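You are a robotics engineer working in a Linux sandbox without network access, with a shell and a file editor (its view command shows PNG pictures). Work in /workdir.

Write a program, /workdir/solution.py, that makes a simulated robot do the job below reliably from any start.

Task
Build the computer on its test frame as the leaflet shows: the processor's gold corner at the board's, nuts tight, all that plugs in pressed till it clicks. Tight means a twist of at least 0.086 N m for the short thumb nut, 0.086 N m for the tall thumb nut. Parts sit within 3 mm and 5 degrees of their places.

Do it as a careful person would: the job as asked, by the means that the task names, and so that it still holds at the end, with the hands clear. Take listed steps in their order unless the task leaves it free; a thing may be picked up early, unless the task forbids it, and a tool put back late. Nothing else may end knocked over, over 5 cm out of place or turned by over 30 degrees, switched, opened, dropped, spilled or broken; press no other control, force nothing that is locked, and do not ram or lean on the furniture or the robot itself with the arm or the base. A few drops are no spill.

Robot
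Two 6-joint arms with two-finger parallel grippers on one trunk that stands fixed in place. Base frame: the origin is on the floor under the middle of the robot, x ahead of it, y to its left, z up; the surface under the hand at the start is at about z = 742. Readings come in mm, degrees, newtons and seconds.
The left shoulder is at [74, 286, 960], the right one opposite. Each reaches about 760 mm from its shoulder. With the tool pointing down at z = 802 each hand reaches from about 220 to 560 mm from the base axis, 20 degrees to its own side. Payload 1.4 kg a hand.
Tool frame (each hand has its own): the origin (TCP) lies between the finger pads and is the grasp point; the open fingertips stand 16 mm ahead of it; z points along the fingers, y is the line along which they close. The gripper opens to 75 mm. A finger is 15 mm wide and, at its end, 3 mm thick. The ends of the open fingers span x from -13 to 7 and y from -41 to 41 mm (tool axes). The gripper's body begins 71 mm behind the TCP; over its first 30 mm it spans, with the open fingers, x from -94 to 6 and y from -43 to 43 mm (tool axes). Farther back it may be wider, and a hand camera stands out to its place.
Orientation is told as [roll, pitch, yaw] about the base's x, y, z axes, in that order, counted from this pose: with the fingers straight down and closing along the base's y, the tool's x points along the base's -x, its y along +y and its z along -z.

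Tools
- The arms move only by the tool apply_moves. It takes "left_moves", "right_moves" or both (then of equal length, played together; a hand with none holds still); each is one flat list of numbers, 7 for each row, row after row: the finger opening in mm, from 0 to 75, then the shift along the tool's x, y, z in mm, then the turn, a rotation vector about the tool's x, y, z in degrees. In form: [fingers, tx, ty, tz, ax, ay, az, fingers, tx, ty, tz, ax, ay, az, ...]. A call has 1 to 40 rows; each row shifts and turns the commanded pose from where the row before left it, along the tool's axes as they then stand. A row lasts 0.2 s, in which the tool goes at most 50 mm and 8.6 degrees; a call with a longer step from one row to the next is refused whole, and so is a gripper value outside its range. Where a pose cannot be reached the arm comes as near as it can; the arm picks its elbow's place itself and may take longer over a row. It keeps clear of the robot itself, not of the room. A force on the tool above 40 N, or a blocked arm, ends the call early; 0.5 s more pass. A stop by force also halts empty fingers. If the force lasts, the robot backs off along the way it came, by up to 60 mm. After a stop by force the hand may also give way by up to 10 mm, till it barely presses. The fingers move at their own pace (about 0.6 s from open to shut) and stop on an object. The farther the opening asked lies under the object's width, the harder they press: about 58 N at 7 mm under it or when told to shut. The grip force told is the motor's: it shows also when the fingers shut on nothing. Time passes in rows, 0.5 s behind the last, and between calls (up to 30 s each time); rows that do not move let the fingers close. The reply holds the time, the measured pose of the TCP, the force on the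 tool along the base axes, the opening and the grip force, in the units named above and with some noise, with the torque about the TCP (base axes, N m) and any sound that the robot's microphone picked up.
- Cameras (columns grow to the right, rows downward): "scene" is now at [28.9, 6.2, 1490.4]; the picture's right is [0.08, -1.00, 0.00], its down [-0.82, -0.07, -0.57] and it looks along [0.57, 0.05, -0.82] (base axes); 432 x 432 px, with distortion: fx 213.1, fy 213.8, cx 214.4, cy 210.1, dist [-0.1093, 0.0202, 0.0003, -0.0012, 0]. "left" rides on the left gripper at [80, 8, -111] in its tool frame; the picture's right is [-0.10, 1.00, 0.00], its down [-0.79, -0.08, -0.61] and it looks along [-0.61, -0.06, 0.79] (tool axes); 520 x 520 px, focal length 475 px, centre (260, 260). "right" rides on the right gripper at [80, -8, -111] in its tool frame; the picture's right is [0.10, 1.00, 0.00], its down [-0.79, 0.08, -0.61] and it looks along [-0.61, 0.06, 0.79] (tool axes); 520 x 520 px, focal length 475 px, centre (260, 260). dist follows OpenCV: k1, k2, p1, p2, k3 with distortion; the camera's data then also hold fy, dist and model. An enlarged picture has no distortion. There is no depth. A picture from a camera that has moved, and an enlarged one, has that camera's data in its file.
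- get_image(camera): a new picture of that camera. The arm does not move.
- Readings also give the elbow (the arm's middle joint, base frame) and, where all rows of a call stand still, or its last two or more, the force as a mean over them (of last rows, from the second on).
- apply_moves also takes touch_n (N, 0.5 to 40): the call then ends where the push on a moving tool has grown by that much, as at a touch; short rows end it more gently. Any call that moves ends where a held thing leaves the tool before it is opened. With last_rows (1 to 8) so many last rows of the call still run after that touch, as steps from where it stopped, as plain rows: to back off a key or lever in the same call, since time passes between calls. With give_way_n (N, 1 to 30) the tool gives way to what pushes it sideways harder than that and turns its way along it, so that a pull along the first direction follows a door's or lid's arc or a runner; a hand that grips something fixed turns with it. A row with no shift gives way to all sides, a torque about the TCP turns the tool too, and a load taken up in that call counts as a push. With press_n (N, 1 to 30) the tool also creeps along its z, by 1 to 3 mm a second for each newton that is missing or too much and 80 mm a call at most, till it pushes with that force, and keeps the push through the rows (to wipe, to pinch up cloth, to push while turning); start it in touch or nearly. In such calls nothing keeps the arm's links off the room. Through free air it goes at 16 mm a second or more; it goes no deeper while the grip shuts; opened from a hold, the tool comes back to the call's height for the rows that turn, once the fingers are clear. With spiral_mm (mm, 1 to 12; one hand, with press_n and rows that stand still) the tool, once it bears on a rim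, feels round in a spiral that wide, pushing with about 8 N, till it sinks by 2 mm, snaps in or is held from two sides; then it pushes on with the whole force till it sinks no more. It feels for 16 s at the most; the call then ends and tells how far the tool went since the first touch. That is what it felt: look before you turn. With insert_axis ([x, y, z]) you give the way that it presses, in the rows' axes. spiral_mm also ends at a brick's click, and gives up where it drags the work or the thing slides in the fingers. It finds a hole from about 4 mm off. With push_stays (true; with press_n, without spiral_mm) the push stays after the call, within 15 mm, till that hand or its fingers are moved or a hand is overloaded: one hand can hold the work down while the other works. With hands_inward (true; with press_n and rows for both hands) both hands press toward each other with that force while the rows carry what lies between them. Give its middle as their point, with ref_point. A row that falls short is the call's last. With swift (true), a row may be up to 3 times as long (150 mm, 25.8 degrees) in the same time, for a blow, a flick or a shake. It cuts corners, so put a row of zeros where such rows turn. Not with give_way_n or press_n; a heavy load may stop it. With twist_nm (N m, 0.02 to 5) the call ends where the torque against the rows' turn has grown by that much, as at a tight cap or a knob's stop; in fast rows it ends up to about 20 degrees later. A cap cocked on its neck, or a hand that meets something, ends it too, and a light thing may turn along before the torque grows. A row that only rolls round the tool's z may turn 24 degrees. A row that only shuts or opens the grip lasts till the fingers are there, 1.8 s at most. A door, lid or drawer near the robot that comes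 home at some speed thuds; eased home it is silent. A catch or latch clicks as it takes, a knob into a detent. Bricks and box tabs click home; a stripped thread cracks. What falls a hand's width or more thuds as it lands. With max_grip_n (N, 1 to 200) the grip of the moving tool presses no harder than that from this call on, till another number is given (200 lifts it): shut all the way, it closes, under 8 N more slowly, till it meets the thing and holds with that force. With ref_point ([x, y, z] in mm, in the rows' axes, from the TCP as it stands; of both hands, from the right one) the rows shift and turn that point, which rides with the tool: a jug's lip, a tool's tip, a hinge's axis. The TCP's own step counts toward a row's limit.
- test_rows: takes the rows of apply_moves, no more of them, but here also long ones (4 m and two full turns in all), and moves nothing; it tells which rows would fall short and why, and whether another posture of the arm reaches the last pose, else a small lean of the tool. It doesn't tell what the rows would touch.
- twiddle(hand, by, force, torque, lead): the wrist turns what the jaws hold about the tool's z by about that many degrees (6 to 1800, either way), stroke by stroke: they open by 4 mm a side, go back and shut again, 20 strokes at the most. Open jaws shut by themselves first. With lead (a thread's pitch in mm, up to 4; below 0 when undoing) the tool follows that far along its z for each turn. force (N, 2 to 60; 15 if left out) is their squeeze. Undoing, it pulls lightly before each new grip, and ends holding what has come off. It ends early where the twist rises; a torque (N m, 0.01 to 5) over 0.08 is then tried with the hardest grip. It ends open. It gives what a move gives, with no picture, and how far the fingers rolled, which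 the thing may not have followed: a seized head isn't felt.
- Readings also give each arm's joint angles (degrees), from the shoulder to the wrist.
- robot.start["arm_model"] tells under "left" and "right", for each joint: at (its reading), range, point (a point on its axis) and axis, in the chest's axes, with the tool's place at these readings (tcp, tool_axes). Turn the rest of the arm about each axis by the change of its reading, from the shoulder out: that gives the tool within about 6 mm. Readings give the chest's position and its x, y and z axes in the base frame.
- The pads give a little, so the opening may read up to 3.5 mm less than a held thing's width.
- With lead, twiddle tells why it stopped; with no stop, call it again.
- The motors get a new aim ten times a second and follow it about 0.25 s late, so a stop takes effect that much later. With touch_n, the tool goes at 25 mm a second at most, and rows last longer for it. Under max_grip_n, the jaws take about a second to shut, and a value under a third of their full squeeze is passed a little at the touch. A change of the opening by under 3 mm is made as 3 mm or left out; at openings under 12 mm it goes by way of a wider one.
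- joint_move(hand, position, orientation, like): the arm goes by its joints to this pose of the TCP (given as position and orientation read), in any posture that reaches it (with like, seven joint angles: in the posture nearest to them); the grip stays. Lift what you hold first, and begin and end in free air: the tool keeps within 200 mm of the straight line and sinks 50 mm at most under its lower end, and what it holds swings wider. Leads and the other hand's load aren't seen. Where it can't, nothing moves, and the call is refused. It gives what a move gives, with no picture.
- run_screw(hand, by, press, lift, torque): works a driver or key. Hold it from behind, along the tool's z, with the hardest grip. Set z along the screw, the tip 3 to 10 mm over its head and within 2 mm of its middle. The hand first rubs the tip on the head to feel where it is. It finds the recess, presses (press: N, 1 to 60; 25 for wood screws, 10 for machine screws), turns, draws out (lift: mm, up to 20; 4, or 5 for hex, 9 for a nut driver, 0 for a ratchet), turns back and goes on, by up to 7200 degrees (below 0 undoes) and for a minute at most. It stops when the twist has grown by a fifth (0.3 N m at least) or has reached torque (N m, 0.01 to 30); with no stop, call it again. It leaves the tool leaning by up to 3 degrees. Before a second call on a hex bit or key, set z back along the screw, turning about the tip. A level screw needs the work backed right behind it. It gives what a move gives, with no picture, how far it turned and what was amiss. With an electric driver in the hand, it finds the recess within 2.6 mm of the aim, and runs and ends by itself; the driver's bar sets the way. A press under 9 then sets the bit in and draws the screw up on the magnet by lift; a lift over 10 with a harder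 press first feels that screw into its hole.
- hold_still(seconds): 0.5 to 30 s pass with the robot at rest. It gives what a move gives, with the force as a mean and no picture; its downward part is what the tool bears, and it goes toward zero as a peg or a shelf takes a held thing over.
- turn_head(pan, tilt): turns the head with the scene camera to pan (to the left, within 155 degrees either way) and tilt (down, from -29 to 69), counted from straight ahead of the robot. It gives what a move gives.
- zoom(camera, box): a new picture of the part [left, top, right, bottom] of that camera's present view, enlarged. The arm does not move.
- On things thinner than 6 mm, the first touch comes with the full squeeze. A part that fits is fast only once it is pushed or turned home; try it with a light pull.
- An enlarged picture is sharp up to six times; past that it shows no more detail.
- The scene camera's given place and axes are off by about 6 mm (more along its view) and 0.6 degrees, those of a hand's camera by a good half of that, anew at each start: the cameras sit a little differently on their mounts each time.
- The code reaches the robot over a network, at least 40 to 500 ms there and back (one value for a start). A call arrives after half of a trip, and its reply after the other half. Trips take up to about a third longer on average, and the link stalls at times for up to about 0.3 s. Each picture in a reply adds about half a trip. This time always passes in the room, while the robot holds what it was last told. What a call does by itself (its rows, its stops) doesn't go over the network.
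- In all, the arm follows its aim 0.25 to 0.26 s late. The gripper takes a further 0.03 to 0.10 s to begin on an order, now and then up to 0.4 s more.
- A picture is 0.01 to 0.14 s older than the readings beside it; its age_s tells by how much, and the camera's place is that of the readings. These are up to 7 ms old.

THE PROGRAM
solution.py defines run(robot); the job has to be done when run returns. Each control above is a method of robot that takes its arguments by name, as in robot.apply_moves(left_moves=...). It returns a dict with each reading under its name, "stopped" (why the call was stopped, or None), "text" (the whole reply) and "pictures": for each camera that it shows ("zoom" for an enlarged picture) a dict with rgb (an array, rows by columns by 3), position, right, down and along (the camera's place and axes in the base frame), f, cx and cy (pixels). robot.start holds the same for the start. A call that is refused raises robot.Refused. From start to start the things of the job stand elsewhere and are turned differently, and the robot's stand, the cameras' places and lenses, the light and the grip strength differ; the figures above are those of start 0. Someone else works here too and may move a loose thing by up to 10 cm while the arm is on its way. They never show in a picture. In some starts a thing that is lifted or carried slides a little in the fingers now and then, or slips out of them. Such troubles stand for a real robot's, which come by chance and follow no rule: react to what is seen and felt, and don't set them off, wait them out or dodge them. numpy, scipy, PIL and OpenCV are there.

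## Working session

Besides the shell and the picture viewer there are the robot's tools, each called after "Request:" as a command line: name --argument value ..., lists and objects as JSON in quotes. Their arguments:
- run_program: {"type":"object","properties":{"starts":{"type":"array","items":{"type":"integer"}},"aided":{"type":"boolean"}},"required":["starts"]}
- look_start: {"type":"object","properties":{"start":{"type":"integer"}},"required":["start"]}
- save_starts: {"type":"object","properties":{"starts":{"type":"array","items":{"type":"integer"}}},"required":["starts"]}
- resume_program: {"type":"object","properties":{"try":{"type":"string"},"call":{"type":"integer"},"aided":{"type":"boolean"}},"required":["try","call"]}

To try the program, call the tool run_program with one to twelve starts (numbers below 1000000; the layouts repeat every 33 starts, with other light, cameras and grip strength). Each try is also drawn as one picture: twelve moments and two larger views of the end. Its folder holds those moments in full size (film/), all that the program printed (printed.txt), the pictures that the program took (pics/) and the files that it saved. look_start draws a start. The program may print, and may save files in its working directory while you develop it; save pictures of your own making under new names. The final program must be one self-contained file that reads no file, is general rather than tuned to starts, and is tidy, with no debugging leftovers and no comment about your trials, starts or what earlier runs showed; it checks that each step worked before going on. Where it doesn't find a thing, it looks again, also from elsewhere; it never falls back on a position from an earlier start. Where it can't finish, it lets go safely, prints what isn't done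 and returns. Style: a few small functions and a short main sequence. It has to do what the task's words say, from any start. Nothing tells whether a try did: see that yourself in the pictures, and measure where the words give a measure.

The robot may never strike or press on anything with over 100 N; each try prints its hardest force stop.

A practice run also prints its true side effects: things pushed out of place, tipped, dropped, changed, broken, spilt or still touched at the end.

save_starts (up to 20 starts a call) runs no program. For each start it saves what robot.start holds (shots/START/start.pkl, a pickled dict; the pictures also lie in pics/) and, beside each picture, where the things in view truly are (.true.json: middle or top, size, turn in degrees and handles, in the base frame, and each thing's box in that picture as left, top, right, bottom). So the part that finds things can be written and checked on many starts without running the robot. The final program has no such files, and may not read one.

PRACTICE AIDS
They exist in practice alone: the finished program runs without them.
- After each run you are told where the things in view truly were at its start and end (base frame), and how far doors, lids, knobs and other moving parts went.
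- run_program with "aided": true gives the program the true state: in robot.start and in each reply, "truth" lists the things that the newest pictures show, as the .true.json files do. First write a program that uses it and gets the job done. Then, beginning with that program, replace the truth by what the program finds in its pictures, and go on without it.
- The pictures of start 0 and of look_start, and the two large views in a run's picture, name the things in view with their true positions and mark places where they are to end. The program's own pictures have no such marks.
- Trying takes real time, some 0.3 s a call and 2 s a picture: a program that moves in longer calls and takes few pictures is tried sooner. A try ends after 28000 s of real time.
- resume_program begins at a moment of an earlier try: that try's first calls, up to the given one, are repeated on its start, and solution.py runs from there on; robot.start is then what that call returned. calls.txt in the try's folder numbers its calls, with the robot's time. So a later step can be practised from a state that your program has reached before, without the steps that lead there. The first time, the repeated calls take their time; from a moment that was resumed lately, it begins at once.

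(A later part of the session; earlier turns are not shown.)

```bash
cd /workdir; cat src/10_geom.py src/20_models.py src/25_parts.py
```

```text
"""Builds the computer on its test frame."""
import collections
import functools
import itertools

import cv2
import numpy as np
from scipy.spatial import ConvexHull
from scipy.spatial.transform import Rotation

# ---------------------------------------------------------------- poses (4 x 4, mm and degrees)

inv, norm = np.linalg.inv, np.linalg.norm
X, Y, Z = np.eye(3)


def shift(x=0., y=0., z=0.):
    pose = np.eye(4)
    pose[:3, 3] = x, y, z
    return pose


def turn(x=0., y=0., z=0.):
    pose = np.eye(4)
    pose[:3, :3] = cv2.Rodrigues(np.radians([x, y, z]))[0]
    return pose


def turn_of(pose):
    return Rotation.from_matrix(pose[:3, :3]).as_rotvec(degrees=True)


def yaw_of(pose):
    return np.degrees(np.arctan2(pose[1, 0], pose[0, 0]))


def tilt_of(pose):
    return np.degrees(np.arccos(np.clip(pose[2, 2], -1, 1)))


def apply(pose, points):
    return np.asarray(points, float) @ pose[:3, :3].T + pose[:3, 3]


def about(point, step):
    """The motion that turns by step[3:] about the point and shifts by step[:3]."""
    return shift(*(point + step[:3])) @ turn(*step[3:]) @ shift(*-point)


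def step_to(a, b):
    """Shift and turn, in the outer axes, that lead from pose a to pose b."""
    return np.r_[b[:3, 3] - a[:3, 3], turn_of(b @ inv(a))]


def unit(v):
    return v / np.maximum(norm(v, axis=-1, keepdims=True), 1e-9)


# ---------------------------------------------------------------- shapes, made of convex solids

class Solid:
    def __init__(self, points, colour):
        self.points, self.colour = np.array(points, float), np.array(colour, float)
        self.box = np.array(list(itertools.product(*zip(self.points.min(0), self.points.max(0)))))
        hull = ConvexHull(self.points)
        self.planes = np.unique(hull.equations.round(5) + 0., axis=0)
        normal = hull.equations[:, :3]
        edges = [(np.delete(hull.simplices[f], k), normal[[f, g]]) for f, row in enumerate(hull.neighbors)
                 for k, g in enumerate(row) if f < g and normal[f] @ normal[g] < .9999]
        self.edges, self.faces = map(np.array, zip(*edges))

    def moved(self, pose):
        return Solid(apply(pose, self.points), self.colour)


def block(x0, x1, y0, y1, z0, z1, colour):
    return [Solid(list(itertools.product((x0, x1), (y0, y1), (z0, z1))), colour)]


def box(x, y, width, depth, z0, z1, colour):
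    return block(x - width / 2, x + width / 2, y - depth / 2, y + depth / 2, z0, z1, colour)


def rod(x, y, width, z0, z1, colour, top=None, sides=16):
    a = np.arange(sides) * 2 * np.pi / sides
    return [Solid([(x + d / 2 * np.cos(t), y + d / 2 * np.sin(t), z)
                   for d, z in ((width, z0), (top or width, z1)) for t in a], colour)]


def pin(x, y, width, z0, z1, colour):
    return rod(x, y, width, z0, z1 - width / 4, colour) + rod(x, y, width, z1 - width / 4, z1, colour, width / 2)


def slot(x, y, width, depth, z0, z1, wall, colour):
    return sum((box(x + s * (width - wall) / 2, y, wall, depth, z0, z1, colour)
                + box(x, y + s * (depth - wall) / 2, width - 2 * wall, wall, z0, z1, colour) for s in (-1, 1)), [])


def plate(outline, z0, z1, colour):
    return [Solid([(x, y, z) for z in (z0, z1) for x, y in outline], colour)]


def dots(solids, spacing):
    """Points spread over the edges and faces of a shape."""
    found = []
    for solid in solids:
        for corners in solid.points[ConvexHull(solid.points).simplices]:
            n = int(norm(corners - corners[[1, 2, 0]], axis=1).max() / spacing * 1.5) + 1
            found += [np.array([(i, j, n - i - j) for i in range(n + 1) for j in range(n + 1 - i)]) @ corners / n]
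    found = np.concatenate(found)
    corners = np.concatenate([solid.points for solid in solids])
    return np.r_[corners, found[np.unique(np.round(found / spacing), axis=0, return_index=True)[1]]]


def distance_to(solids, points):
    """How far the points are from a shape, at least; negative inside it."""
    return np.min([(points @ s.planes[:, :3].T + s.planes[:, 3]).max(-1) for s in solids], 0)


def placed(pose, solids):
    return [solid.moved(pose) for solid in solids]


# ---------------------------------------------------------------- the things (x to the right, y to the back, as on the leaflet)

GREEN, RED, WHITE, BLACK, BLUE = (45, 105, 60), (175, 40, 35), (225, 222, 212), (42, 42, 44), (40, 75, 160)
STEEL, BRASS, ORANGE, YELLOW = (165, 170, 175), (175, 140, 50), (215, 115, 40), (230, 205, 45)
GREY, MAT, SHADE, MIRROR = (185, 185, 187), (85, 140, 185), (9, 9, 9), (60, 95, 70)
DARK, COPPER, ZINC, TEAL, NAVY = (62, 64, 70), (205, 135, 60), (150, 152, 155), (65, 130, 135), (45, 60, 120)

HOLES = (-75.1, 75.3), (75.2, 75.3), (-63.1, -77), (45.1, -77)
SOCKET = shift(12, -11.7)
BOARD_SHAPE = (box(0, 0, 170, 170, -1.7, 0, GREEN) + sum((rod(x, y, 4.9, -1, .05, BLACK) for x, y in HOLES), [])
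         + block(-42, 58, 60.4, 84.4, 0, 32.3, MIRROR) + block(-42, 58, 60.4, 84.4, 32.3, 32.8, STEEL)
         + slot(-46.1, -11.8, 8.3, 140, 0, 6, 1.7, RED) + slot(72.2, -11.8, 8.3, 140, 0, 6, 1.7, RED)
         + slot(-78.2, -7.8, 8.3, 90, 0, 7.9, 1.7, WHITE) + slot(-22, 40.3, 28.3, 7.8, 0, 6.9, 1.6, BLUE)
         + slot(-18, -73.9, 26.1, 9.1, 0, 6.9, 1.6, BLACK)
         + rod(46.1, 42.3, 10.2, 0, 1.8, WHITE) + rod(46.1, 42.3, 2.7, 1.8, 7, BRASS)
         + plate([(-20.2, -28.4), (-20.2, -44), (-4.6, -44)], 0, .1, YELLOW)
         + sum((rod(-33.1, y, 5.9, 0, 6.4, MIRROR) + rod(-33.1, y, 5.9, 6.4, 6.7, GREY) for y in (-19.8, -10.8, -1.8, 7.2)), [])
         + placed(SOCKET, box(0, 0, 44.7, 44.7, 0, 2.7, BLACK))
         + sum((placed(SOCKET @ turn(0, 0, a), box(0, 20.8, 44.7, 3.1, 2.7, 5.3, WHITE)
                       + box(20.8, 15.1, 3.1, 8.3, 2.7, 5.3, WHITE) + box(-20.8, 15.1, 3.1, 8.3, 2.7, 5.3, WHITE)
                       + rod(0, 45, 8, 0, 6.5, MIRROR) + rod(0, 45, 8, 6.5, 6.8, STEEL) + rod(0, 45, 4, 6.8, 16.5, GREY))
                for a in (0, 180)), []))

BOARD_SEAT = shift(-38.6, 4.7, 15.6)
FRAME = (box(0, 0, 307, 219.7, -3, 0, (150, 150, 158))
         + placed(BOARD_SEAT, sum((rod(x, y, 8.4, -15.6, -1.7, BRASS) + pin(x, y, 3.9, -1.7, top, BRASS)
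                                   for (x, y), top in zip(HOLES, (7.3, 3, 3, 7.3))), []))
         + sum((rod(x, 100.1, 10.6, 0, 12.4, BRASS) + pin(x, 100.1, 5.9, 12.4, 19.5, BRASS) for x in (-144, 144)), [])
         + slot(78.1, -37.1, 14.1, 77.3, 0, 25.3, 1.8, ORANGE) + slot(78.1, 47.1, 14.1, 77.3, 0, 25.3, 1.8, ORANGE)
         + slot(128.1, 5.1, 47.6, 157.6, 0, 14.3, 3.2, (20, 20, 20)) + slot(102.1, -97.3, 22.7, 14.7, 0, 12, 4, BLUE)
         + rod(68, -97.3, 15.7, 0, 8.3, BLACK) + rod(68, -97.3, 10.8, 8.3, 9.7, GREY))


def tray(x0, x1, y0, y1):
    return block(x0, x1, y0, y1, -3, 0, GREY) + block(x0 + 1, x1 - 1, y0 + 1, y1 - 1, -6, -3, BLACK)


LEFT_TRAY = (tray(-100, 100, -260, 80) + rod(55, -172, 3, 0, 4.6, ZINC, sides=8) + box(55, -230, 24, 24, 0, 8, ZINC)
             + sum((rod(x, -125, 3.6, 0, 10.6, ZINC, sides=8) + rod(x, -230, 3.6, 0, 4.7, ZINC, sides=8) for x in (-75, -25)), [])
             + slot(55, -122, 19, 11.5, 0, 11, 2, ZINC) + slot(-10, -178, 29, 8, 0, 10.6, 2, ZINC)
             + slot(-70, -178, 27, 10.2, 0, 7, 2, ZINC))
RIGHT_TRAY = (tray(-20, 190, -175, 195) + slot(90, 0, 21.5, 137, 0, 24, 2, ZINC)
              + sum((slot(x, 0, 12.8, 139.8, 0, 18, 2, ZINC) + slot(x * 45 / 42, 145, 13.9, 77, 0, 20, 2, ZINC) for x in (0, 42)), []))

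# The mat in the base's axes, from its front left corner, and the room to keep out of beside and behind it.
TABLE_TOP, MAT_WIDTH, MAT_DEPTH = 742, 821, 448
TABLE = (block(0, 600, -MAT_WIDTH, 0, -20, 0, MAT) + block(0, 600, 0, 400, -20, 0, (140, 140, 150))
         + block(62, 400, 20, 400, 0, 33, ORANGE) + block(MAT_DEPTH + 39, 650, -MAT_WIDTH, 400, 0, 200, WHITE)
         + sum((block(MAT_DEPTH + d, 600, -415, 30, 0, 1.7 * d + 25, WHITE) for d in (0, 15, 30, 45)), []))

CHEST = block(0, 168, -420, 420, 795, 852, DARK) + rod(60, 300, 110, 852, 1000, DARK) + rod(60, -300, 110, 852, 1000, DARK)
TIP = 16.3
_LEVELS = [[(x, y, z) for x in xs for y in ys] for z, xs, ys in (
    (13.7, (-6, 6), (0, 2.9)), (-11.7, (-27.3, 5.6), (.6, 7.6)), (-51, (-65.5, 6.4), (3.4, 23.3)), (-70, (-84, 9), (3.4, 23.3)))]
FINGER = [Solid(a + b, SHADE) for a, b in zip(_LEVELS, _LEVELS[1:])]
FINGERS = FINGER, placed(np.diag([1., -1, 1, 1]), FINGER)
PALM = block(-94, 11, -60, 60, -100, -70, SHADE)
WRIST = rod(-44, 0, 70, -200, -100, SHADE, sides=8) + block(0, 96, -22, 22, -128, -97, SHADE)
MOUNT = {'left': shift(80.05, 8.1, -111.3) @ turn(-28.48, -31.42, 91.8),
         'right': shift(80.35, -8.15, -111.75) @ turn(-30.56, -27.75, 81.11)}


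def gripper(pose, gap):
    return [(FINGERS[0], pose @ shift(y=gap / 2)), (FINGERS[1], pose @ shift(y=-gap / 2)), (PALM, pose)]


class Kind:
    """A kind of part, with its origin under its middle.

    folds: how many turns about its z leave it as it is. pinches: where it can be taken, as (point, closing axis, width).
    rests: the poses in which it can lie on a level top. entry: how far above its seat it first touches."""

    def __init__(self, name, solids, folds, pinches, rests, entry):
        self.name, self.solids, self.pinches, self.entry = name, solids, pinches, entry
        self.turns = np.array([turn(z=a) for a in np.arange(folds) * 360 / folds])
        self.points = np.concatenate([solid.points for solid in solids])
        self.dots = dots(solids, 6)
        self.middle = (self.points.min(0) + self.points.max(0)) / 2
        self.rests = [shift(*-apply(rest, self.middle)[:2], -apply(rest, self.points)[:, 2].min()) @ rest for rest in rests]

    def within(self, points):
        low, high = points.min(0), points.max(0)
        near = [solid for solid in self.solids if (solid.box[0] < high).all() and (solid.box[-1] > low).all()]
        return distance_to(near or self.solids[:1], points) < 0


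def nut(name, height, lean, colour):
    solids = rod(0, 0, 10, 0, height - 11, colour) + rod(0, 0, 16, height - 11, height, colour) + rod(0, 0, 4.6, -.1, height + .1, BLACK)
    pinches = [((0, 0, height - 5), Y, 16)] + [((0, 0, z), Y, 10) for z in (.5, 11, 20) if z < height - 11]
    return Kind(name, solids, 24, pinches, [UP, turn(y=90 - lean), OVER], 7.3)


UP, OVER, FLAT, FLIPPED = turn(), turn(y=180), turn(y=90), turn(y=-90)
BOARD = Kind('main board', BOARD_SHAPE, 1, [((8, 72.4, 22), Y, 24), ((12, -11.7, 3.2), Y, 44.7), ((12, 3.4, 3.2), X, 44.7)], [UP], 6.6)
SHORT_NUT, TALL_NUT = nut('short thumb nut', 20, 0, BRASS), nut('tall thumb nut', 42, 5, BLUE)
PROCESSOR = Kind('processor', box(0, 0, 37.6, 37.6, 0, 1, GREEN) + box(0, 0, 36, 36, 1, 4, GREY) + box(7, 7, 10.2, 10.2, 4, 4.1, (115, 115, 118))
                 + plate([(-17, -17), (-17, -2.8), (-2.8, -17)], 4, 4.1, YELLOW),
                 1, [((0, 0, 2.5), X, 37), ((0, 0, 2.5), Y, 37)], [UP, OVER], 2.6)
BEEPER = Kind('beeper', rod(0, 0, 12, 0, 16, BLACK) + rod(0, 0, 9, 16, 16.1, WHITE), 24, [((0, 0, z), Y, 12) for z in (10, 1)],
              [UP, FLAT, OVER], 5.2)
CARD = Kind('wireless card', box(0, 0, 1.7, 22, 0, 28, BLUE) + box(0, 0, 3.3, 18, 10.7, 23.8, GREY),
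            2, [((0, 0, 20), X, 3.3), ((0, 0, 20), Y, 22)], [FLAT], 6)
CELL = Kind('coin cell', placed(shift(z=10) @ turn(y=90), rod(0, 0, 20, -1.6, 1.6, GREY, sides=20)),
            2, [((0, 0, 14), X, 3.2), ((0, 0, 10), Y, 20)], [FLAT], 6)
MEMORY = Kind('memory module', box(0, 0, 1.3, 132.2, 0, 7, BRASS) + box(0, 0, 5.9, 132.2, 7, 34, RED) + box(0, 0, 5.9, 120, 34, 37, WHITE),
              2, [((0, y, 28), X, 5.9) for y in (0, -45, 45)] + [((0, y, 18.5), Z, 37) for y in (-40, 40)], [FLAT], 5)
COOLER = Kind('finned cooler', box(0, 0, 15.8, 105.7, 0, 2.2, COPPER) + box(0, 0, 58, 58, 3, 27.7, STEEL)
              + sum((rod(0, 45 * s, 5.5, 0, 2.3, DARK) + rod(25 * s, 25 * s, 3, 27.7, 34.5, GREY, sides=8) for s in (-1, 1)), []),
              2, [((0, 0, 17), X, 58), ((0, 0, 17), Y, 58)], [UP], 9.7)
FAN = Kind('cooler fan', box(0, 0, 60, 60, 0, 15, BLACK) + rod(0, 0, 54, -.05, 15.05, (150, 80, 35), sides=20) + rod(0, 0, 25, 1, 15.1, ORANGE)
           + sum((rod(x, y, 5, -.1, 15.1, SHADE, sides=8) for x in (-25.2, 25.2) for y in (-25.2, 25.2)), []),
           4, [((0, 0, 8), X, 60)], [UP], 6.8)
GRAPHICS = Kind('graphics card', block(5.7, 7.5, -65.2, 65.2, 8, 69, NAVY) + block(-7, 5.7, -60.3, 60.3, 10, 66.6, DARK)
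                + box(-.75, 0, 4.2, 99, 66.6, 66.7, (100, 180, 235)),
                1, [((.25, y, 56), X, 14.5) for y in (0, -40, 40)], [FLAT, FLIPPED], 7)
SUPPLY = Kind('power supply', box(0, 0, 40, 150, 0, 81, DARK), 2, [((0, y, 66), X, 40) for y in (0, -45, 45)], [UP], 14.3)
DRIVE = Kind('solid state drive', box(0, 0, 6.8, 70, 0, 100, BLACK) + box(0, 0, 7, 57, 41, 55, GREY) + box(0, 0, 7, 57, 55, 92, TEAL),
             2, [((0, 0, z), X, 7) for z in (86, 50)] + [((0, 0, 60), Y, 70)], [FLAT], 25.3)
AERIAL = Kind('aerial', rod(0, 0, 12, 0, 21, BLACK) + rod(0, 0, 12, 21, 108, BLACK, 7.6),
              24, [((0, 0, z), Y, 13 - z / 20) for z in (95, 65, 35)], [turn(y=91)], 5.6)
STICK = Kind('boot stick', box(0, 0, 4.5, 12, 0, 13, STEEL) + box(0, 0, 8, 17.3, 13, 50, YELLOW),
             2, [((0, 0, z), axis, width) for z in (41, 22) for axis, width in ((X, 8), (Y, 17.3))], [FLAT], 10)
POSTS = [(*apply(BOARD_SEAT, (x, y, 0))[:2], 6) for x, y in HOLES] + [(x, 100.1, 6) for x in (-144, 144)]
TEST_FRAME = Kind('test frame', FRAME, 1, [(post, axis, 8.5 + 2 * (post[1] > 100)) for post in POSTS for axis in (X, Y)]
                  + [((78.1, y, 16), X, 14.1) for y in (-50, 60)], [UP], 0)

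# Where the parts stand on the trays.
LEFT_HOMES = [(BOARD, shift(z=15.7)), (PROCESSOR, shift(55, -230, 8) @ turn(z=90)), (STICK, shift(55, -122) @ turn(z=90)),
              (CARD, shift(-10, -178) @ turn(z=90)), (CELL, shift(-70, -178) @ turn(z=90))]
RIGHT_HOMES = [(MEMORY, shift()), (MEMORY, shift(42)), (GRAPHICS, shift(90)), (DRIVE, shift(0, 145)), (DRIVE, shift(45, 145)),
               (AERIAL, shift(105, 160)), (AERIAL, shift(160, 160))]
STRAYS = [SUPPLY, FAN, COOLER, TALL_NUT, TALL_NUT, SHORT_NUT, SHORT_NUT, BEEPER]

# The leaflet's steps: each part, whether it goes on the board or on the frame, and its seat there.
STEPS = [(BOARD, False, BOARD_SEAT), *[(SHORT_NUT, False, BOARD_SEAT @ shift(*HOLES[k])) for k in (0, 3)],
         (PROCESSOR, True, SOCKET @ shift(z=2.7)), (BEEPER, True, shift(46.1, 42.3, 1.8)),
         (CARD, True, shift(-22, 40.3, 1) @ turn(z=90)), (CELL, True, shift(-18, -73.9, 1) @ turn(z=90)),
         (MEMORY, True, shift(-46.1, -11.8, 1)), (MEMORY, True, shift(72.2, -11.8, 1)), (COOLER, True, SOCKET @ shift(z=6.8)),
         (TALL_NUT, True, SOCKET @ shift(0, 45, 9)), (TALL_NUT, True, SOCKET @ shift(0, -45, 9)),
         (FAN, True, SOCKET @ shift(z=34.5)), (GRAPHICS, True, shift(-78.2, -7.8, 1)), (SUPPLY, False, shift(128.1, 5.1)),
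         (DRIVE, False, shift(78.1, 47.1)), (DRIVE, False, shift(78.1, -37.1)), (STICK, False, shift(102.1, -97.3, 2) @ turn(z=90)),
         (AERIAL, False, shift(-144, 100.1, 12.4)), (AERIAL, False, shift(144, 100.1, 12.4))]
```

```bash
cd /workdir; cat src/30_vision.py src/40_kin.py src/50_world.py
```

```text
# ---------------------------------------------------------------- seeing: shapes fitted to the edges in pictures

class View:
    """A picture with its camera's pose."""

    def __init__(self, picture, pose=None):
        u, _, v = np.linalg.svd(np.stack([picture[k] for k in ('right', 'down', 'along')], 1))
        self.told = shift(*picture['position'])
        self.told[:3, :3] = u @ v
        self.pose = self.told if pose is None else pose
        self.f, self.centre = picture['f'], np.array([picture['cx'], picture['cy']]) + PIXEL
        self.rgb = cv2.GaussianBlur(np.float32(picture['rgb']), (0, 0), .7)
        self.size = np.array(self.rgb.shape[1::-1])

    def project(self, points):
        p = (points - self.pose[:3, 3]) @ self.pose[:3, :3]
        return self.centre + self.f * p[..., :2] / np.maximum(p[..., 2:], 1.), p[..., 2]

    def rays(self, pixels):
        flat = (np.asarray(pixels) - self.centre) / self.f
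        return np.concatenate([flat, np.ones_like(flat[..., :1])], -1) @ self.pose[:3, :3].T

    def on_level(self, pixels, z):
        rays = self.rays(pixels)
        return self.pose[:3, 3] + rays * (z - self.pose[2, 3]) / rays[..., 2:]

    def shows(self, pixels, margin=2):
        return ((pixels > margin) & (pixels < self.size - 1 - margin)).all(-1)


PIXEL = -.5


def read_at(image, pixels):
    return cv2.remap(image, np.float32(pixels), None, cv2.INTER_LINEAR, borderMode=cv2.BORDER_REPLICATE)


def cast(view, scene, pixels):
    """Depth, number of the body and colour that the scene, a list of (solids, pose), shows at these pixels."""
    rays = view.rays(pixels)
    nearness, owner, colour = np.zeros(len(rays)), np.full(len(rays), -1), np.zeros((len(rays), 3))
    for number, (solids, pose) in enumerate(scene):
        eye, local = apply(inv(pose), view.pose[:3, 3]), rays @ pose[:3, :3]
        corners, depth = view.project(apply(pose, [solid.box for solid in solids]))
        low, high, cut = corners.min(1), corners.max(1), depth.min(1) <= 1
        overlaps = ((low <= pixels.max(0)) & (high >= pixels.min(0))).all(1)
        for k in np.flatnonzero((depth.max(1) > 1) & (cut | overlaps)):
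            solid, (u, v) = solids[k], pixels.T
            chosen = np.flatnonzero(cut[k] | (u >= low[k, 0]) & (u <= high[k, 0]) & (v >= low[k, 1]) & (v <= high[k, 1]))
            side = solid.planes[:, :3] @ eye + solid.planes[:, 3] + 1e-9
            if not len(chosen) or side.max() < 0:
                continue
            w = -(solid.planes[:, :3] / side[:, None]) @ local[chosen].T
            front = w[side > 0]
            hit = front.min(0) > np.maximum(w[side < 0].max(0), nearness[chosen])
            up = (solid.planes[side > 0, :3] @ pose[2, :3])[front[:, hit].argmin(0)]
            chosen = chosen[hit]
            nearness[chosen], owner[chosen] = front[:, hit].min(0), number
            colour[chosen] = solid.colour * (.7 + .3 * up[:, None])
    return 1 / np.maximum(nearness, 1e-5), owner, colour


def outline(view, bodies, others=(), spacing=5.):
    """Points on the bodies' visible edges, with each edge's normal in the picture and the colours on both sides."""
    ends, who = [], []
    for number, (solids, pose) in enumerate(bodies):
        eye = apply(inv(pose), view.pose[:3, 3])
        for solid in solids:
            edge = solid.points[solid.edges]
            front = (solid.faces * (eye - edge[:, :1])).sum(2) > 0
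            sharp = (solid.faces[:, 0] * solid.faces[:, 1]).sum(1) < .7
            keep = (front[:, 0] != front[:, 1]) | (front[:, 0] & sharp)
            ends.append(apply(pose, edge[keep]))
            who += [number] * keep.sum()
    ends, who = np.concatenate(ends), np.array(who)
    depth = np.maximum(view.project(ends)[1].mean(1), 60)
    count = np.cumsum(norm(ends[:, 1] - ends[:, 0], axis=1) * view.f / depth / spacing)
    marks = np.arange(.5, count[-1])
    index = np.searchsorted(count, marks)
    part = 1 - (count[index] - marks) / np.diff(count, prepend=0)[index]
    along = ends[index, 1] - ends[index, 0]
    points = ends[index, 0] + part[:, None] * along
    pixels, depth = view.project(points)
    tangent = view.project(points + .1 * unit(along))[0] - pixels
    keep = view.shows(pixels) & (depth > 20) & (norm(tangent, axis=1) > .03 * view.f / np.maximum(depth, 20))
    if not keep.any():
        return np.zeros((0, 3)), np.zeros((0, 2)), np.zeros((2, 0, 3)), np.zeros(0, bool)
    points, pixels, depth, who = points[keep], pixels[keep], depth[keep], who[index][keep]
    normals = unit(tangent[keep])[:, ::-1] * [1, -1]
    far, owner, colour = (v.reshape(2, len(points), *v.shape[1:]) for v in cast(
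        view, list(bodies) + list(others), np.concatenate([pixels - 1.2 * normals, pixels + 1.2 * normals])))
    slack = 1 + 6 * depth / view.f
    hidden = (far < depth - 3 * slack).any(0) | ((owner != who) & (owner >= 0) & (far < depth - slack)).any(0)
    keep = ~hidden & ((owner == who) & (abs(far - depth) < 3 * slack)).any(0) & (norm(colour[1] - colour[0], axis=1) > 8)
    known = (owner >= 0).all(0)
    return points[keep], normals[keep], colour[:, keep], known[keep]


def edge_evidence(view, pixels, normals, colours, known, reach):
    """Along each normal, the offsets of the picture's edges and how well each suits the expected colours."""
    offsets = np.arange(-reach - 2., reach + 3)
    strip = read_at(view.rgb, pixels[:, None] + offsets[:, None] * normals[:, None])
    change = (strip[:, 2:] - strip[:, :-2]) / (12 + (strip[:, 2:] + strip[:, :-2]).mean(2, keepdims=True) * .06)
    expected = unit(colours[1] - colours[0])[:, None]
    size, fitting = norm(change, axis=2), (change * expected).sum(2)
    strength = np.where(known[:, None], np.maximum(.7 * fitting + .3 * size, .25 * size), size)
    before, here, after = strength[:, :-2], strength[:, 1:-1], strength[:, 2:]
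    peak = (here > before) & (here >= after)
    fine = .5 * (after - before) / np.maximum(2 * here - before - after, 1e-6)
    return offsets[2:-2] + peak * fine, peak * here ** 2 / (here ** 2 + .5)


def slopes(view, points, normals, pivot):
    """How far each edge moves in the picture per mm of shift and per degree of turn about the pivot."""
    pixels, depth = view.project(points)
    push = np.c_[view.f * normals, -((pixels - view.centre) * normals).sum(1)] / depth[:, None] @ view.pose[:3, :3].T
    return np.c_[push, np.radians(np.cross(points - pivot, push))]


def fit(view, bodies, others, pivot, spread, reaches, start, spacing):
    """The motion about the pivot that lays the bodies on their edges, its information matrix and each edge's support.

    The spread is the covariance of that motion beforehand."""
    prior = inv(spread)
    total, information, support = np.zeros(6) if start is None else start, prior, np.zeros(0)
    for reach in reaches:
        motion = about(pivot, total)
        points, normals, colours, known = outline(view, [(s, motion @ p) for s, p in bodies], others, spacing)
        if len(points) < 5:
            return total, prior, np.zeros(0)
        slope = slopes(view, points, normals, pivot + total[:3])
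        offsets, quality = edge_evidence(view, view.project(points)[0], normals, colours, known, reach)
        step, rows = np.zeros(6), np.arange(len(points))
        for width in np.geomspace(reach * .7, max(1., reach / 5), 8):
            weight = quality / (1 + ((offsets - (slope @ step)[:, None]) / width) ** 2) ** 2
            best = weight.argmax(1)
            support = weight[rows, best]
            weighted = slope.T * support / (width ** 2 * max(2, len(rows) / 100))
            information = weighted @ slope + prior
            step = np.linalg.solve(information, weighted @ offsets[rows, best] - prior @ total)
        total = np.r_[total[:3] + step[:3], turn_of(turn(*step[3:]) @ turn(*total[3:]))]
    return total, information, support


def orientation_field(view, blur):
    """Per pixel, the doubled angle of the edge there as a vector that is the longer the clearer the edge."""
    gx, gy = (cv2.Sobel(view.rgb, cv2.CV_32F, *d) / (48 + .24 * view.rgb.mean(2, keepdims=True)) for d in ((1, 0), (0, 1)))
    xx, yy, xy = (gx * gx).sum(2), (gy * gy).sum(2), (gx * gy).sum(2)
    return cv2.GaussianBlur(np.dstack([xx - yy, 2 * xy]) / (xx + yy + 1)[..., None], (0, 0), blur)


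def colour_match(seen, expected):
    """From 0 to 1, how well colours agree when light and shade are allowed for."""
    seen, expected = np.log(seen + 25), np.log(expected + 25)
    gap = seen - expected
    level = gap.mean(-1)
    return np.exp(-((gap - level[..., None]) ** 2).sum(-1) / .12 - level ** 2 / .5)


def slide(field, pixels, weights, reach):
    """The mean of weights times field over the pixels, for every shift of them by up to reach."""
    padded = np.pad(field, ((reach, reach), (reach, reach), (0, 0)))
    total = np.zeros((2 * reach + 1, 2 * reach + 1), np.float32)
    for (u, v), w in zip(np.rint(pixels).astype(int), np.float32(weights)):
        total += padded[v:v + 2 * reach + 1, u:u + 2 * reach + 1] @ w
    return total / max(len(pixels), 1)


def candidates(view, points, normals, pivot, spread, reach, count):
    """The likeliest motions about the pivot, from sliding and turning these edges over the picture."""
    field, found = orientation_field(view, 2.), []
    slope = np.concatenate([slopes(view, points, np.tile(d, (len(points), 1)), pivot) for d in np.eye(2)])
    gain = np.linalg.solve(slope.T @ slope / len(slope) + inv(spread), slope.T / len(slope))
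    pixels = view.project(points)[0]
    notch = np.degrees(6 / max(norm(pixels - pixels.mean(0), axis=1).mean(), 30))
    turns = int(min(2.5 * spread[5, 5] ** .5, 180) / notch + .5)
    for yaw in notch * np.arange(-turns, turns + 1):
        motion = about(points.mean(0), np.r_[0, 0, 0, 0, 0, yaw])
        pixels = view.project(apply(motion, points))[0]
        seen = view.shows(pixels)
        x, y = (normals[seen] @ turn(z=-yaw * view.pose[2, 2])[:2, :2]).T
        score = slide(field, pixels[seen], np.c_[x * x - y * y, 2 * x * y], reach)
        for v, u in np.argwhere((score == cv2.dilate(score, np.ones((9, 9)))) & (score > max(.6 * score.max(), 0))):
            step = gain @ np.repeat([u - reach, v - reach], len(points)) + np.r_[apply(motion, pivot) - pivot, 0, 0, yaw]
            found.append((score[v, u] * (1 - .3 * np.hypot(u - reach, v - reach) ** 2 / reach ** 2), step))
    return [step for _, step in sorted(found, key=lambda f: -f[0])[:count]]


def locate(view, bodies, others, pivot, spread):
    """Like fit, with a search first where the bodies may be more than a few pixels from where they are expected."""
    points, normals, _, _ = outline(view, bodies, others)
    if len(points) < 6:
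        return np.zeros(6), inv(spread), np.zeros(0)
    every = slice(None, None, 1 + len(points) // 250)
    slope = slopes(view, points[every], normals[every], pivot)
    reach = int(min(2.8 * np.percentile((slope @ spread * slope).sum(1), 90) ** .5, 110))
    starts = [None] + (candidates(view, points[every], normals[every], pivot, spread, reach, 3) if reach > 8 else [])
    spacing = np.clip(len(points) / 30, 2.5, 7)
    tries = [fit(view, bodies, others, pivot, spread, (8, 5), start, spacing) for start in starts]
    best = max(tries, key=lambda t: t[2].sum() / max(len(t[2]), 3.5 * len(points) / spacing) - .003 * t[0] @ inv(spread) @ t[0])
    return fit(view, bodies, others, pivot, spread, (4, 3), best[0], min(spacing, 4))


# ---------------------------------------------------------------- the arms' geometry

SIDE = {'left': 1, 'right': -1}
RANGES = np.array([[-148, 173], [-88, 118], [25, 172], [-88, 88], [2, 178], [-118, 118]])
STIFFNESS = np.array([80, 80, 80, 12, 10, 10])  # N m per radian
DRAG = np.array([.13, .38, .14, .08, .27, .15])  # degrees by which friction holds each joint back


def joints_for(side, poses):
    """The six joint angles that put the tool at a pose (or at each of many); the arm is stretched out where it is too far."""
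    s, x, y, z = SIDE[side], poses[..., :3, 0], poses[..., :3, 1], poses[..., :3, 2]
    wrist = poses[..., :3, 3] - 166.4 * z - 44 * x - [60, 300 * s, 960]
    heading = np.arctan2(wrist[..., 1], wrist[..., 0])
    ahead = unit(wrist * [1, 1, 0])
    pitch = np.arctan2((z * ahead).sum(-1), z[..., 2]) % (2 * np.pi)
    r, h = (wrist * ahead).sum(-1) - 20 - 73.8 * np.sin(pitch), wrist[..., 2] - 73.8 * np.cos(pitch)
    bend = np.arccos(np.clip((r * r + h * h - 264 ** 2 - 252.2 ** 2) / (2 * 264 * 252.2), -1, np.cos(np.radians(12))))
    shoulder = np.arctan2(r, h) - np.arctan2(252.2 * np.sin(bend), 264 + 252.2 * np.cos(bend))
    elbow = bend + np.radians(13.76)
    k = np.cos(pitch)[..., None] * ahead - np.sin(pitch)[..., None] * Z
    sway = np.arcsin(np.clip(np.cross(ahead, z)[..., 2], -1, 1))
    return np.degrees(np.stack([-s * heading, shoulder, elbow, pitch - shoulder - elbow, np.pi / 2 + s * sway,
                                s * np.arctan2((k * y).sum(-1), (k * x).sum(-1))], -1))


def strain(joints):
    """A cost that grows as the joints near the ends of their ranges; infinite where they leave no room for corrections."""
    room = np.minimum(joints - RANGES[:, 0], RANGES[:, 1] - joints)
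    return np.where(room.min(-1) < 4, np.inf, (6 / np.maximum(room, 4) ** 2 * [4, 4, 30, 4, 4, 4]).sum(-1))


def chain(side, joints):
    """The tool's pose at these joint angles, and each joint's place and axis."""
    s = SIDE[side]
    pose, places, axes = shift(60, 300 * s, 960), [], []
    for offset, axis, angle in zip((0 * X, 20 * X, 264 * Z, 245 * Z - 60 * X, 73.8 * Z, 0 * X),
                                   (-s * Z, Y, Y, Y, -s * X, -s * Z), joints - np.array([0, 0, 0, 0, 90, 0])):
        pose = pose @ shift(*offset)
        places.append(pose[:3, 3])
        axes.append(pose[:3, :3] @ axis)
        pose = pose @ turn(*axis * angle)
    return pose @ shift(44, 0, 166.4), np.array(places), np.array(axes)


def jacobian(side, joints, point=None):
    """Shift of the point (mm) and turn (degrees) per degree of each joint."""
    pose, places, axes = chain(side, joints)
    return np.c_[np.radians(np.cross(axes, (pose[:3, 3] if point is None else point) - places)), axes].T


# ---------------------------------------------------------------- what is where: one Kalman filter over things, hands and cameras

def lever(point, pivot):
    """Restates a small motion about a point as one about the pivot."""
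    matrix = np.eye(6)
    matrix[:3, 3:] = np.radians(np.cross(np.eye(3), pivot - point)).T
    return matrix


def both(pose):
    return np.kron(np.eye(2), pose[:3, :3])


class Thing:
    """A shape whose pose is known, within some doubt, in the axes of the thing that carries it."""

    def __init__(self, world, name, solids, parent=None, local=None, doubt=(0,) * 6):
        self.world, self.name, self.solids = world, name, solids
        self.parent, self.local = parent, np.eye(4) if local is None else local
        self.states = world.admit(self, doubt)

    def base(self):
        return self.parent.pose() if self.parent else np.eye(4)

    def pose(self):
        return self.base() @ self.local

    def place(self):
        return self.pose()[:3, 3]

    def levers(self, pivot):
        """How the thing moves about the pivot with each of the filter's states."""
        matrix = self.parent.levers(pivot) if self.parent else np.zeros((6, len(self.world.doubt)))
        matrix[:, self.states] += lever(self.place(), pivot) @ both(self.base())
        return matrix

    def correct(self, change):
        self.local = about(self.local[:3, 3], change[self.states]) @ self.local

    def loosen(self, doubt, axes=None, pivot=None):
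        """Adds doubt: mm and degrees along the axes of a pose (the base's if none), about a pivot (the thing's origin)."""
        spread = both(self.base()).T @ (np.eye(6) if pivot is None else lever(pivot, self.place()))
        spread = spread @ both(np.eye(4) if axes is None else axes) * doubt
        self.world.doubt[self.states, self.states] += spread @ spread.T

    def unsettle(self):
        """Allows for a push or a slip that has moved the thing."""
        if isinstance(self.parent, Hand):
            self.loosen((3, .3, 3, 1, 8, 1), self.base(), self.parent.place())
        elif self.parent:
            self.parent.unsettle()
        else:
            self.loosen((5, 5, .2, .05, .05, 2))

    def settle(self, parent, local, doubt):
        """Forgets where the thing was and takes it to be at this pose on the parent."""
        self.parent, self.local = parent, local
        self.world.doubt[self.states] = self.world.doubt[:, self.states] = 0
        self.loosen(doubt, self.pose())

    def hand_to(self, parent):
        """From now on the thing, where it is, moves with this parent (None: it stands on the table)."""
        pose, change = self.pose(), np.eye(len(self.world.doubt))
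        relative = self.levers(pose[:3, 3]) - (parent.levers(pose[:3, 3]) if parent else 0)
        self.parent = parent
        self.local = inv(self.base()) @ pose
        change[self.states] = both(self.base()).T @ relative
        self.world.doubt = change @ self.world.doubt @ change.T

    def bodies(self):
        return [(self.solids, self.pose())] if self.solids else []

    def rides_on(self, other):
        return self is other or bool(self.parent) and self.parent.rides_on(other)


class Hand(Thing):
    """A gripper. Its pose is the reading, corrected for errors of the tool, the joints, the stand and for passing play."""

    PLAY = np.array([1.4, 1.4, 1.4, .25, .25, .25])

    def __init__(self, world, side):
        super().__init__(world, side, None, doubt=np.r_[[2] * 3, [1.5] * 3, [.6, 1, 1, 2.5, 1.5, 2], [4] * 3, [.4] * 3, self.PLAY])
        self.side, self.shoulder = side, np.array([60, 300 * SIDE[side], 960.])
        self.errors, self.gap, self.joints = np.zeros((4, 6)), 75., None
        self.camera = Thing(world, side, None, self, MOUNT[side], (3, 1.7, 3.7, .3, .3, .3))

    def take(self, reading):
        """Takes in a new reading; the farther the arm has gone, the less of its play is as it was."""
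        if self.joints is not None:
            keep = np.exp(-norm(step_to(chain(self.side, self.joints)[0], reading) * [1, 1, 1, 3, 3, 3]) / 250)
            doubt, play = self.world.doubt, slice(self.states.stop - 6, self.states.stop)
            self.errors[3] *= keep
            doubt[play] *= keep
            doubt[:, play] *= keep
            doubt[play, play] += np.diag(self.PLAY ** 2 * (1 - keep ** 2))
        self.joints = joints_for(self.side, reading)
        self.local = self.pose_at(self.joints)

    def pose_at(self, joints):
        tool, offsets, stand, play = self.errors
        pose = about(self.shoulder, stand) @ chain(self.side, joints + offsets)[0] @ about(0 * Z, tool)
        return about(pose[:3, 3], play) @ pose

    def joints_at(self, poses):
        """What the joints will read when the tool truly is at a pose, or at each of many."""
        tool, offsets, stand, play = self.errors
        plain = inv(about(0 * Z, play)) @ poses
        plain[..., :3, 3] = poses[..., :3, 3] - play[:3]
        return joints_for(self.side, inv(about(self.shoulder, stand)) @ plain @ inv(about(0 * Z, tool))) - offsets

    def levers(self, pivot):
        matrix = np.zeros((6, len(self.world.doubt)))
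        matrix[:, self.states] = lever(self.place(), pivot) @ np.hstack(
            [both(self.local), jacobian(self.side, self.joints), lever(self.shoulder, self.place()), np.eye(6)])
        return matrix

    def unsettle(self):
        play = slice(self.states.stop - 6, self.states.stop)
        self.world.doubt[play, play] += np.diag(self.PLAY * 2) ** 2

    def correct(self, change):
        self.errors += change[self.states].reshape(4, 6)
        self.local = self.pose_at(self.joints)

    def bodies(self):
        return gripper(self.local, self.gap)


class World:
    FLOOR = np.diag([.15, .15, .15, .05, .05, .05]) ** 2

    def __init__(self):
        self.things, self.doubt = [], np.zeros((0, 0))

    def admit(self, thing, doubt):
        known = len(self.doubt)
        self.doubt = np.pad(self.doubt, (0, len(doubt)))
        self.doubt[known:, known:] = np.diag(np.square(doubt))
        self.things.append(thing)
        return slice(known, len(self.doubt))

    def bodies(self, without=()):
        return [body for thing in self.things if thing not in without for body in thing.bodies()]

    def spread(self, thing, other, pivot):
        """The levers and the covariance of one thing's motion against another's."""
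        levers = thing.levers(pivot) - other.levers(pivot)
        return levers, levers @ self.doubt @ levers.T + self.FLOOR

    def learn(self, levers, spread, motion, information):
        gain = self.doubt @ levers.T @ inv(spread)
        self.doubt = self.doubt - gain @ (spread - inv(information)) @ gain.T
        self.doubt = (self.doubt + self.doubt.T) / 2
        for thing in self.things:
            thing.correct(gain @ motion)

    def impose(self, thing, other, pose, doubt, axes):
        """Learns that a thing is at a pose, as seen from another, within a doubt along and about the axes of a third pose."""
        pivot, step = axes[:3, 3], pose @ inv(thing.pose())
        levers, spread = self.spread(thing, other, pivot)
        weight = both(axes) / np.square(doubt) @ both(axes).T
        information = weight + inv(spread)
        self.learn(levers, spread, np.linalg.solve(information, weight @ np.r_[apply(step, pivot) - pivot, turn_of(step)]), information)

    def observe(self, view, camera, thing, least=.33, bodies=None):
        """Fits a thing to the view and learns from it if its edges are there; if they are few, it tries again with more doubt.

        Gives the edges' support: 0 if it is too poor, None if too little of the thing is in sight."""
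        view.pose, pivot, tries = camera.pose(), thing.place(), []
        for handicap in (1, .73):
            levers, spread = self.spread(thing, camera, pivot)
            motion, information, support = locate(view, bodies or thing.bodies(), self.bodies([thing]), pivot, spread)
            merit = support.mean() if len(support) >= 12 else -1
            tries.append((merit * handicap, merit, self.doubt.copy(), (levers, spread, motion, information)))
            if not 0 <= merit < .45:
                break
            thing.unsettle()
            if camera.parent:
                camera.parent.unsettle()
        _, merit, self.doubt, found = max(tries, key=lambda t: t[0])
        if merit < least:
            self.doubt = tries[0][2]
            return 0. if merit >= 0 else None
        self.learn(*found)
        view.pose = camera.pose()
        return merit
```

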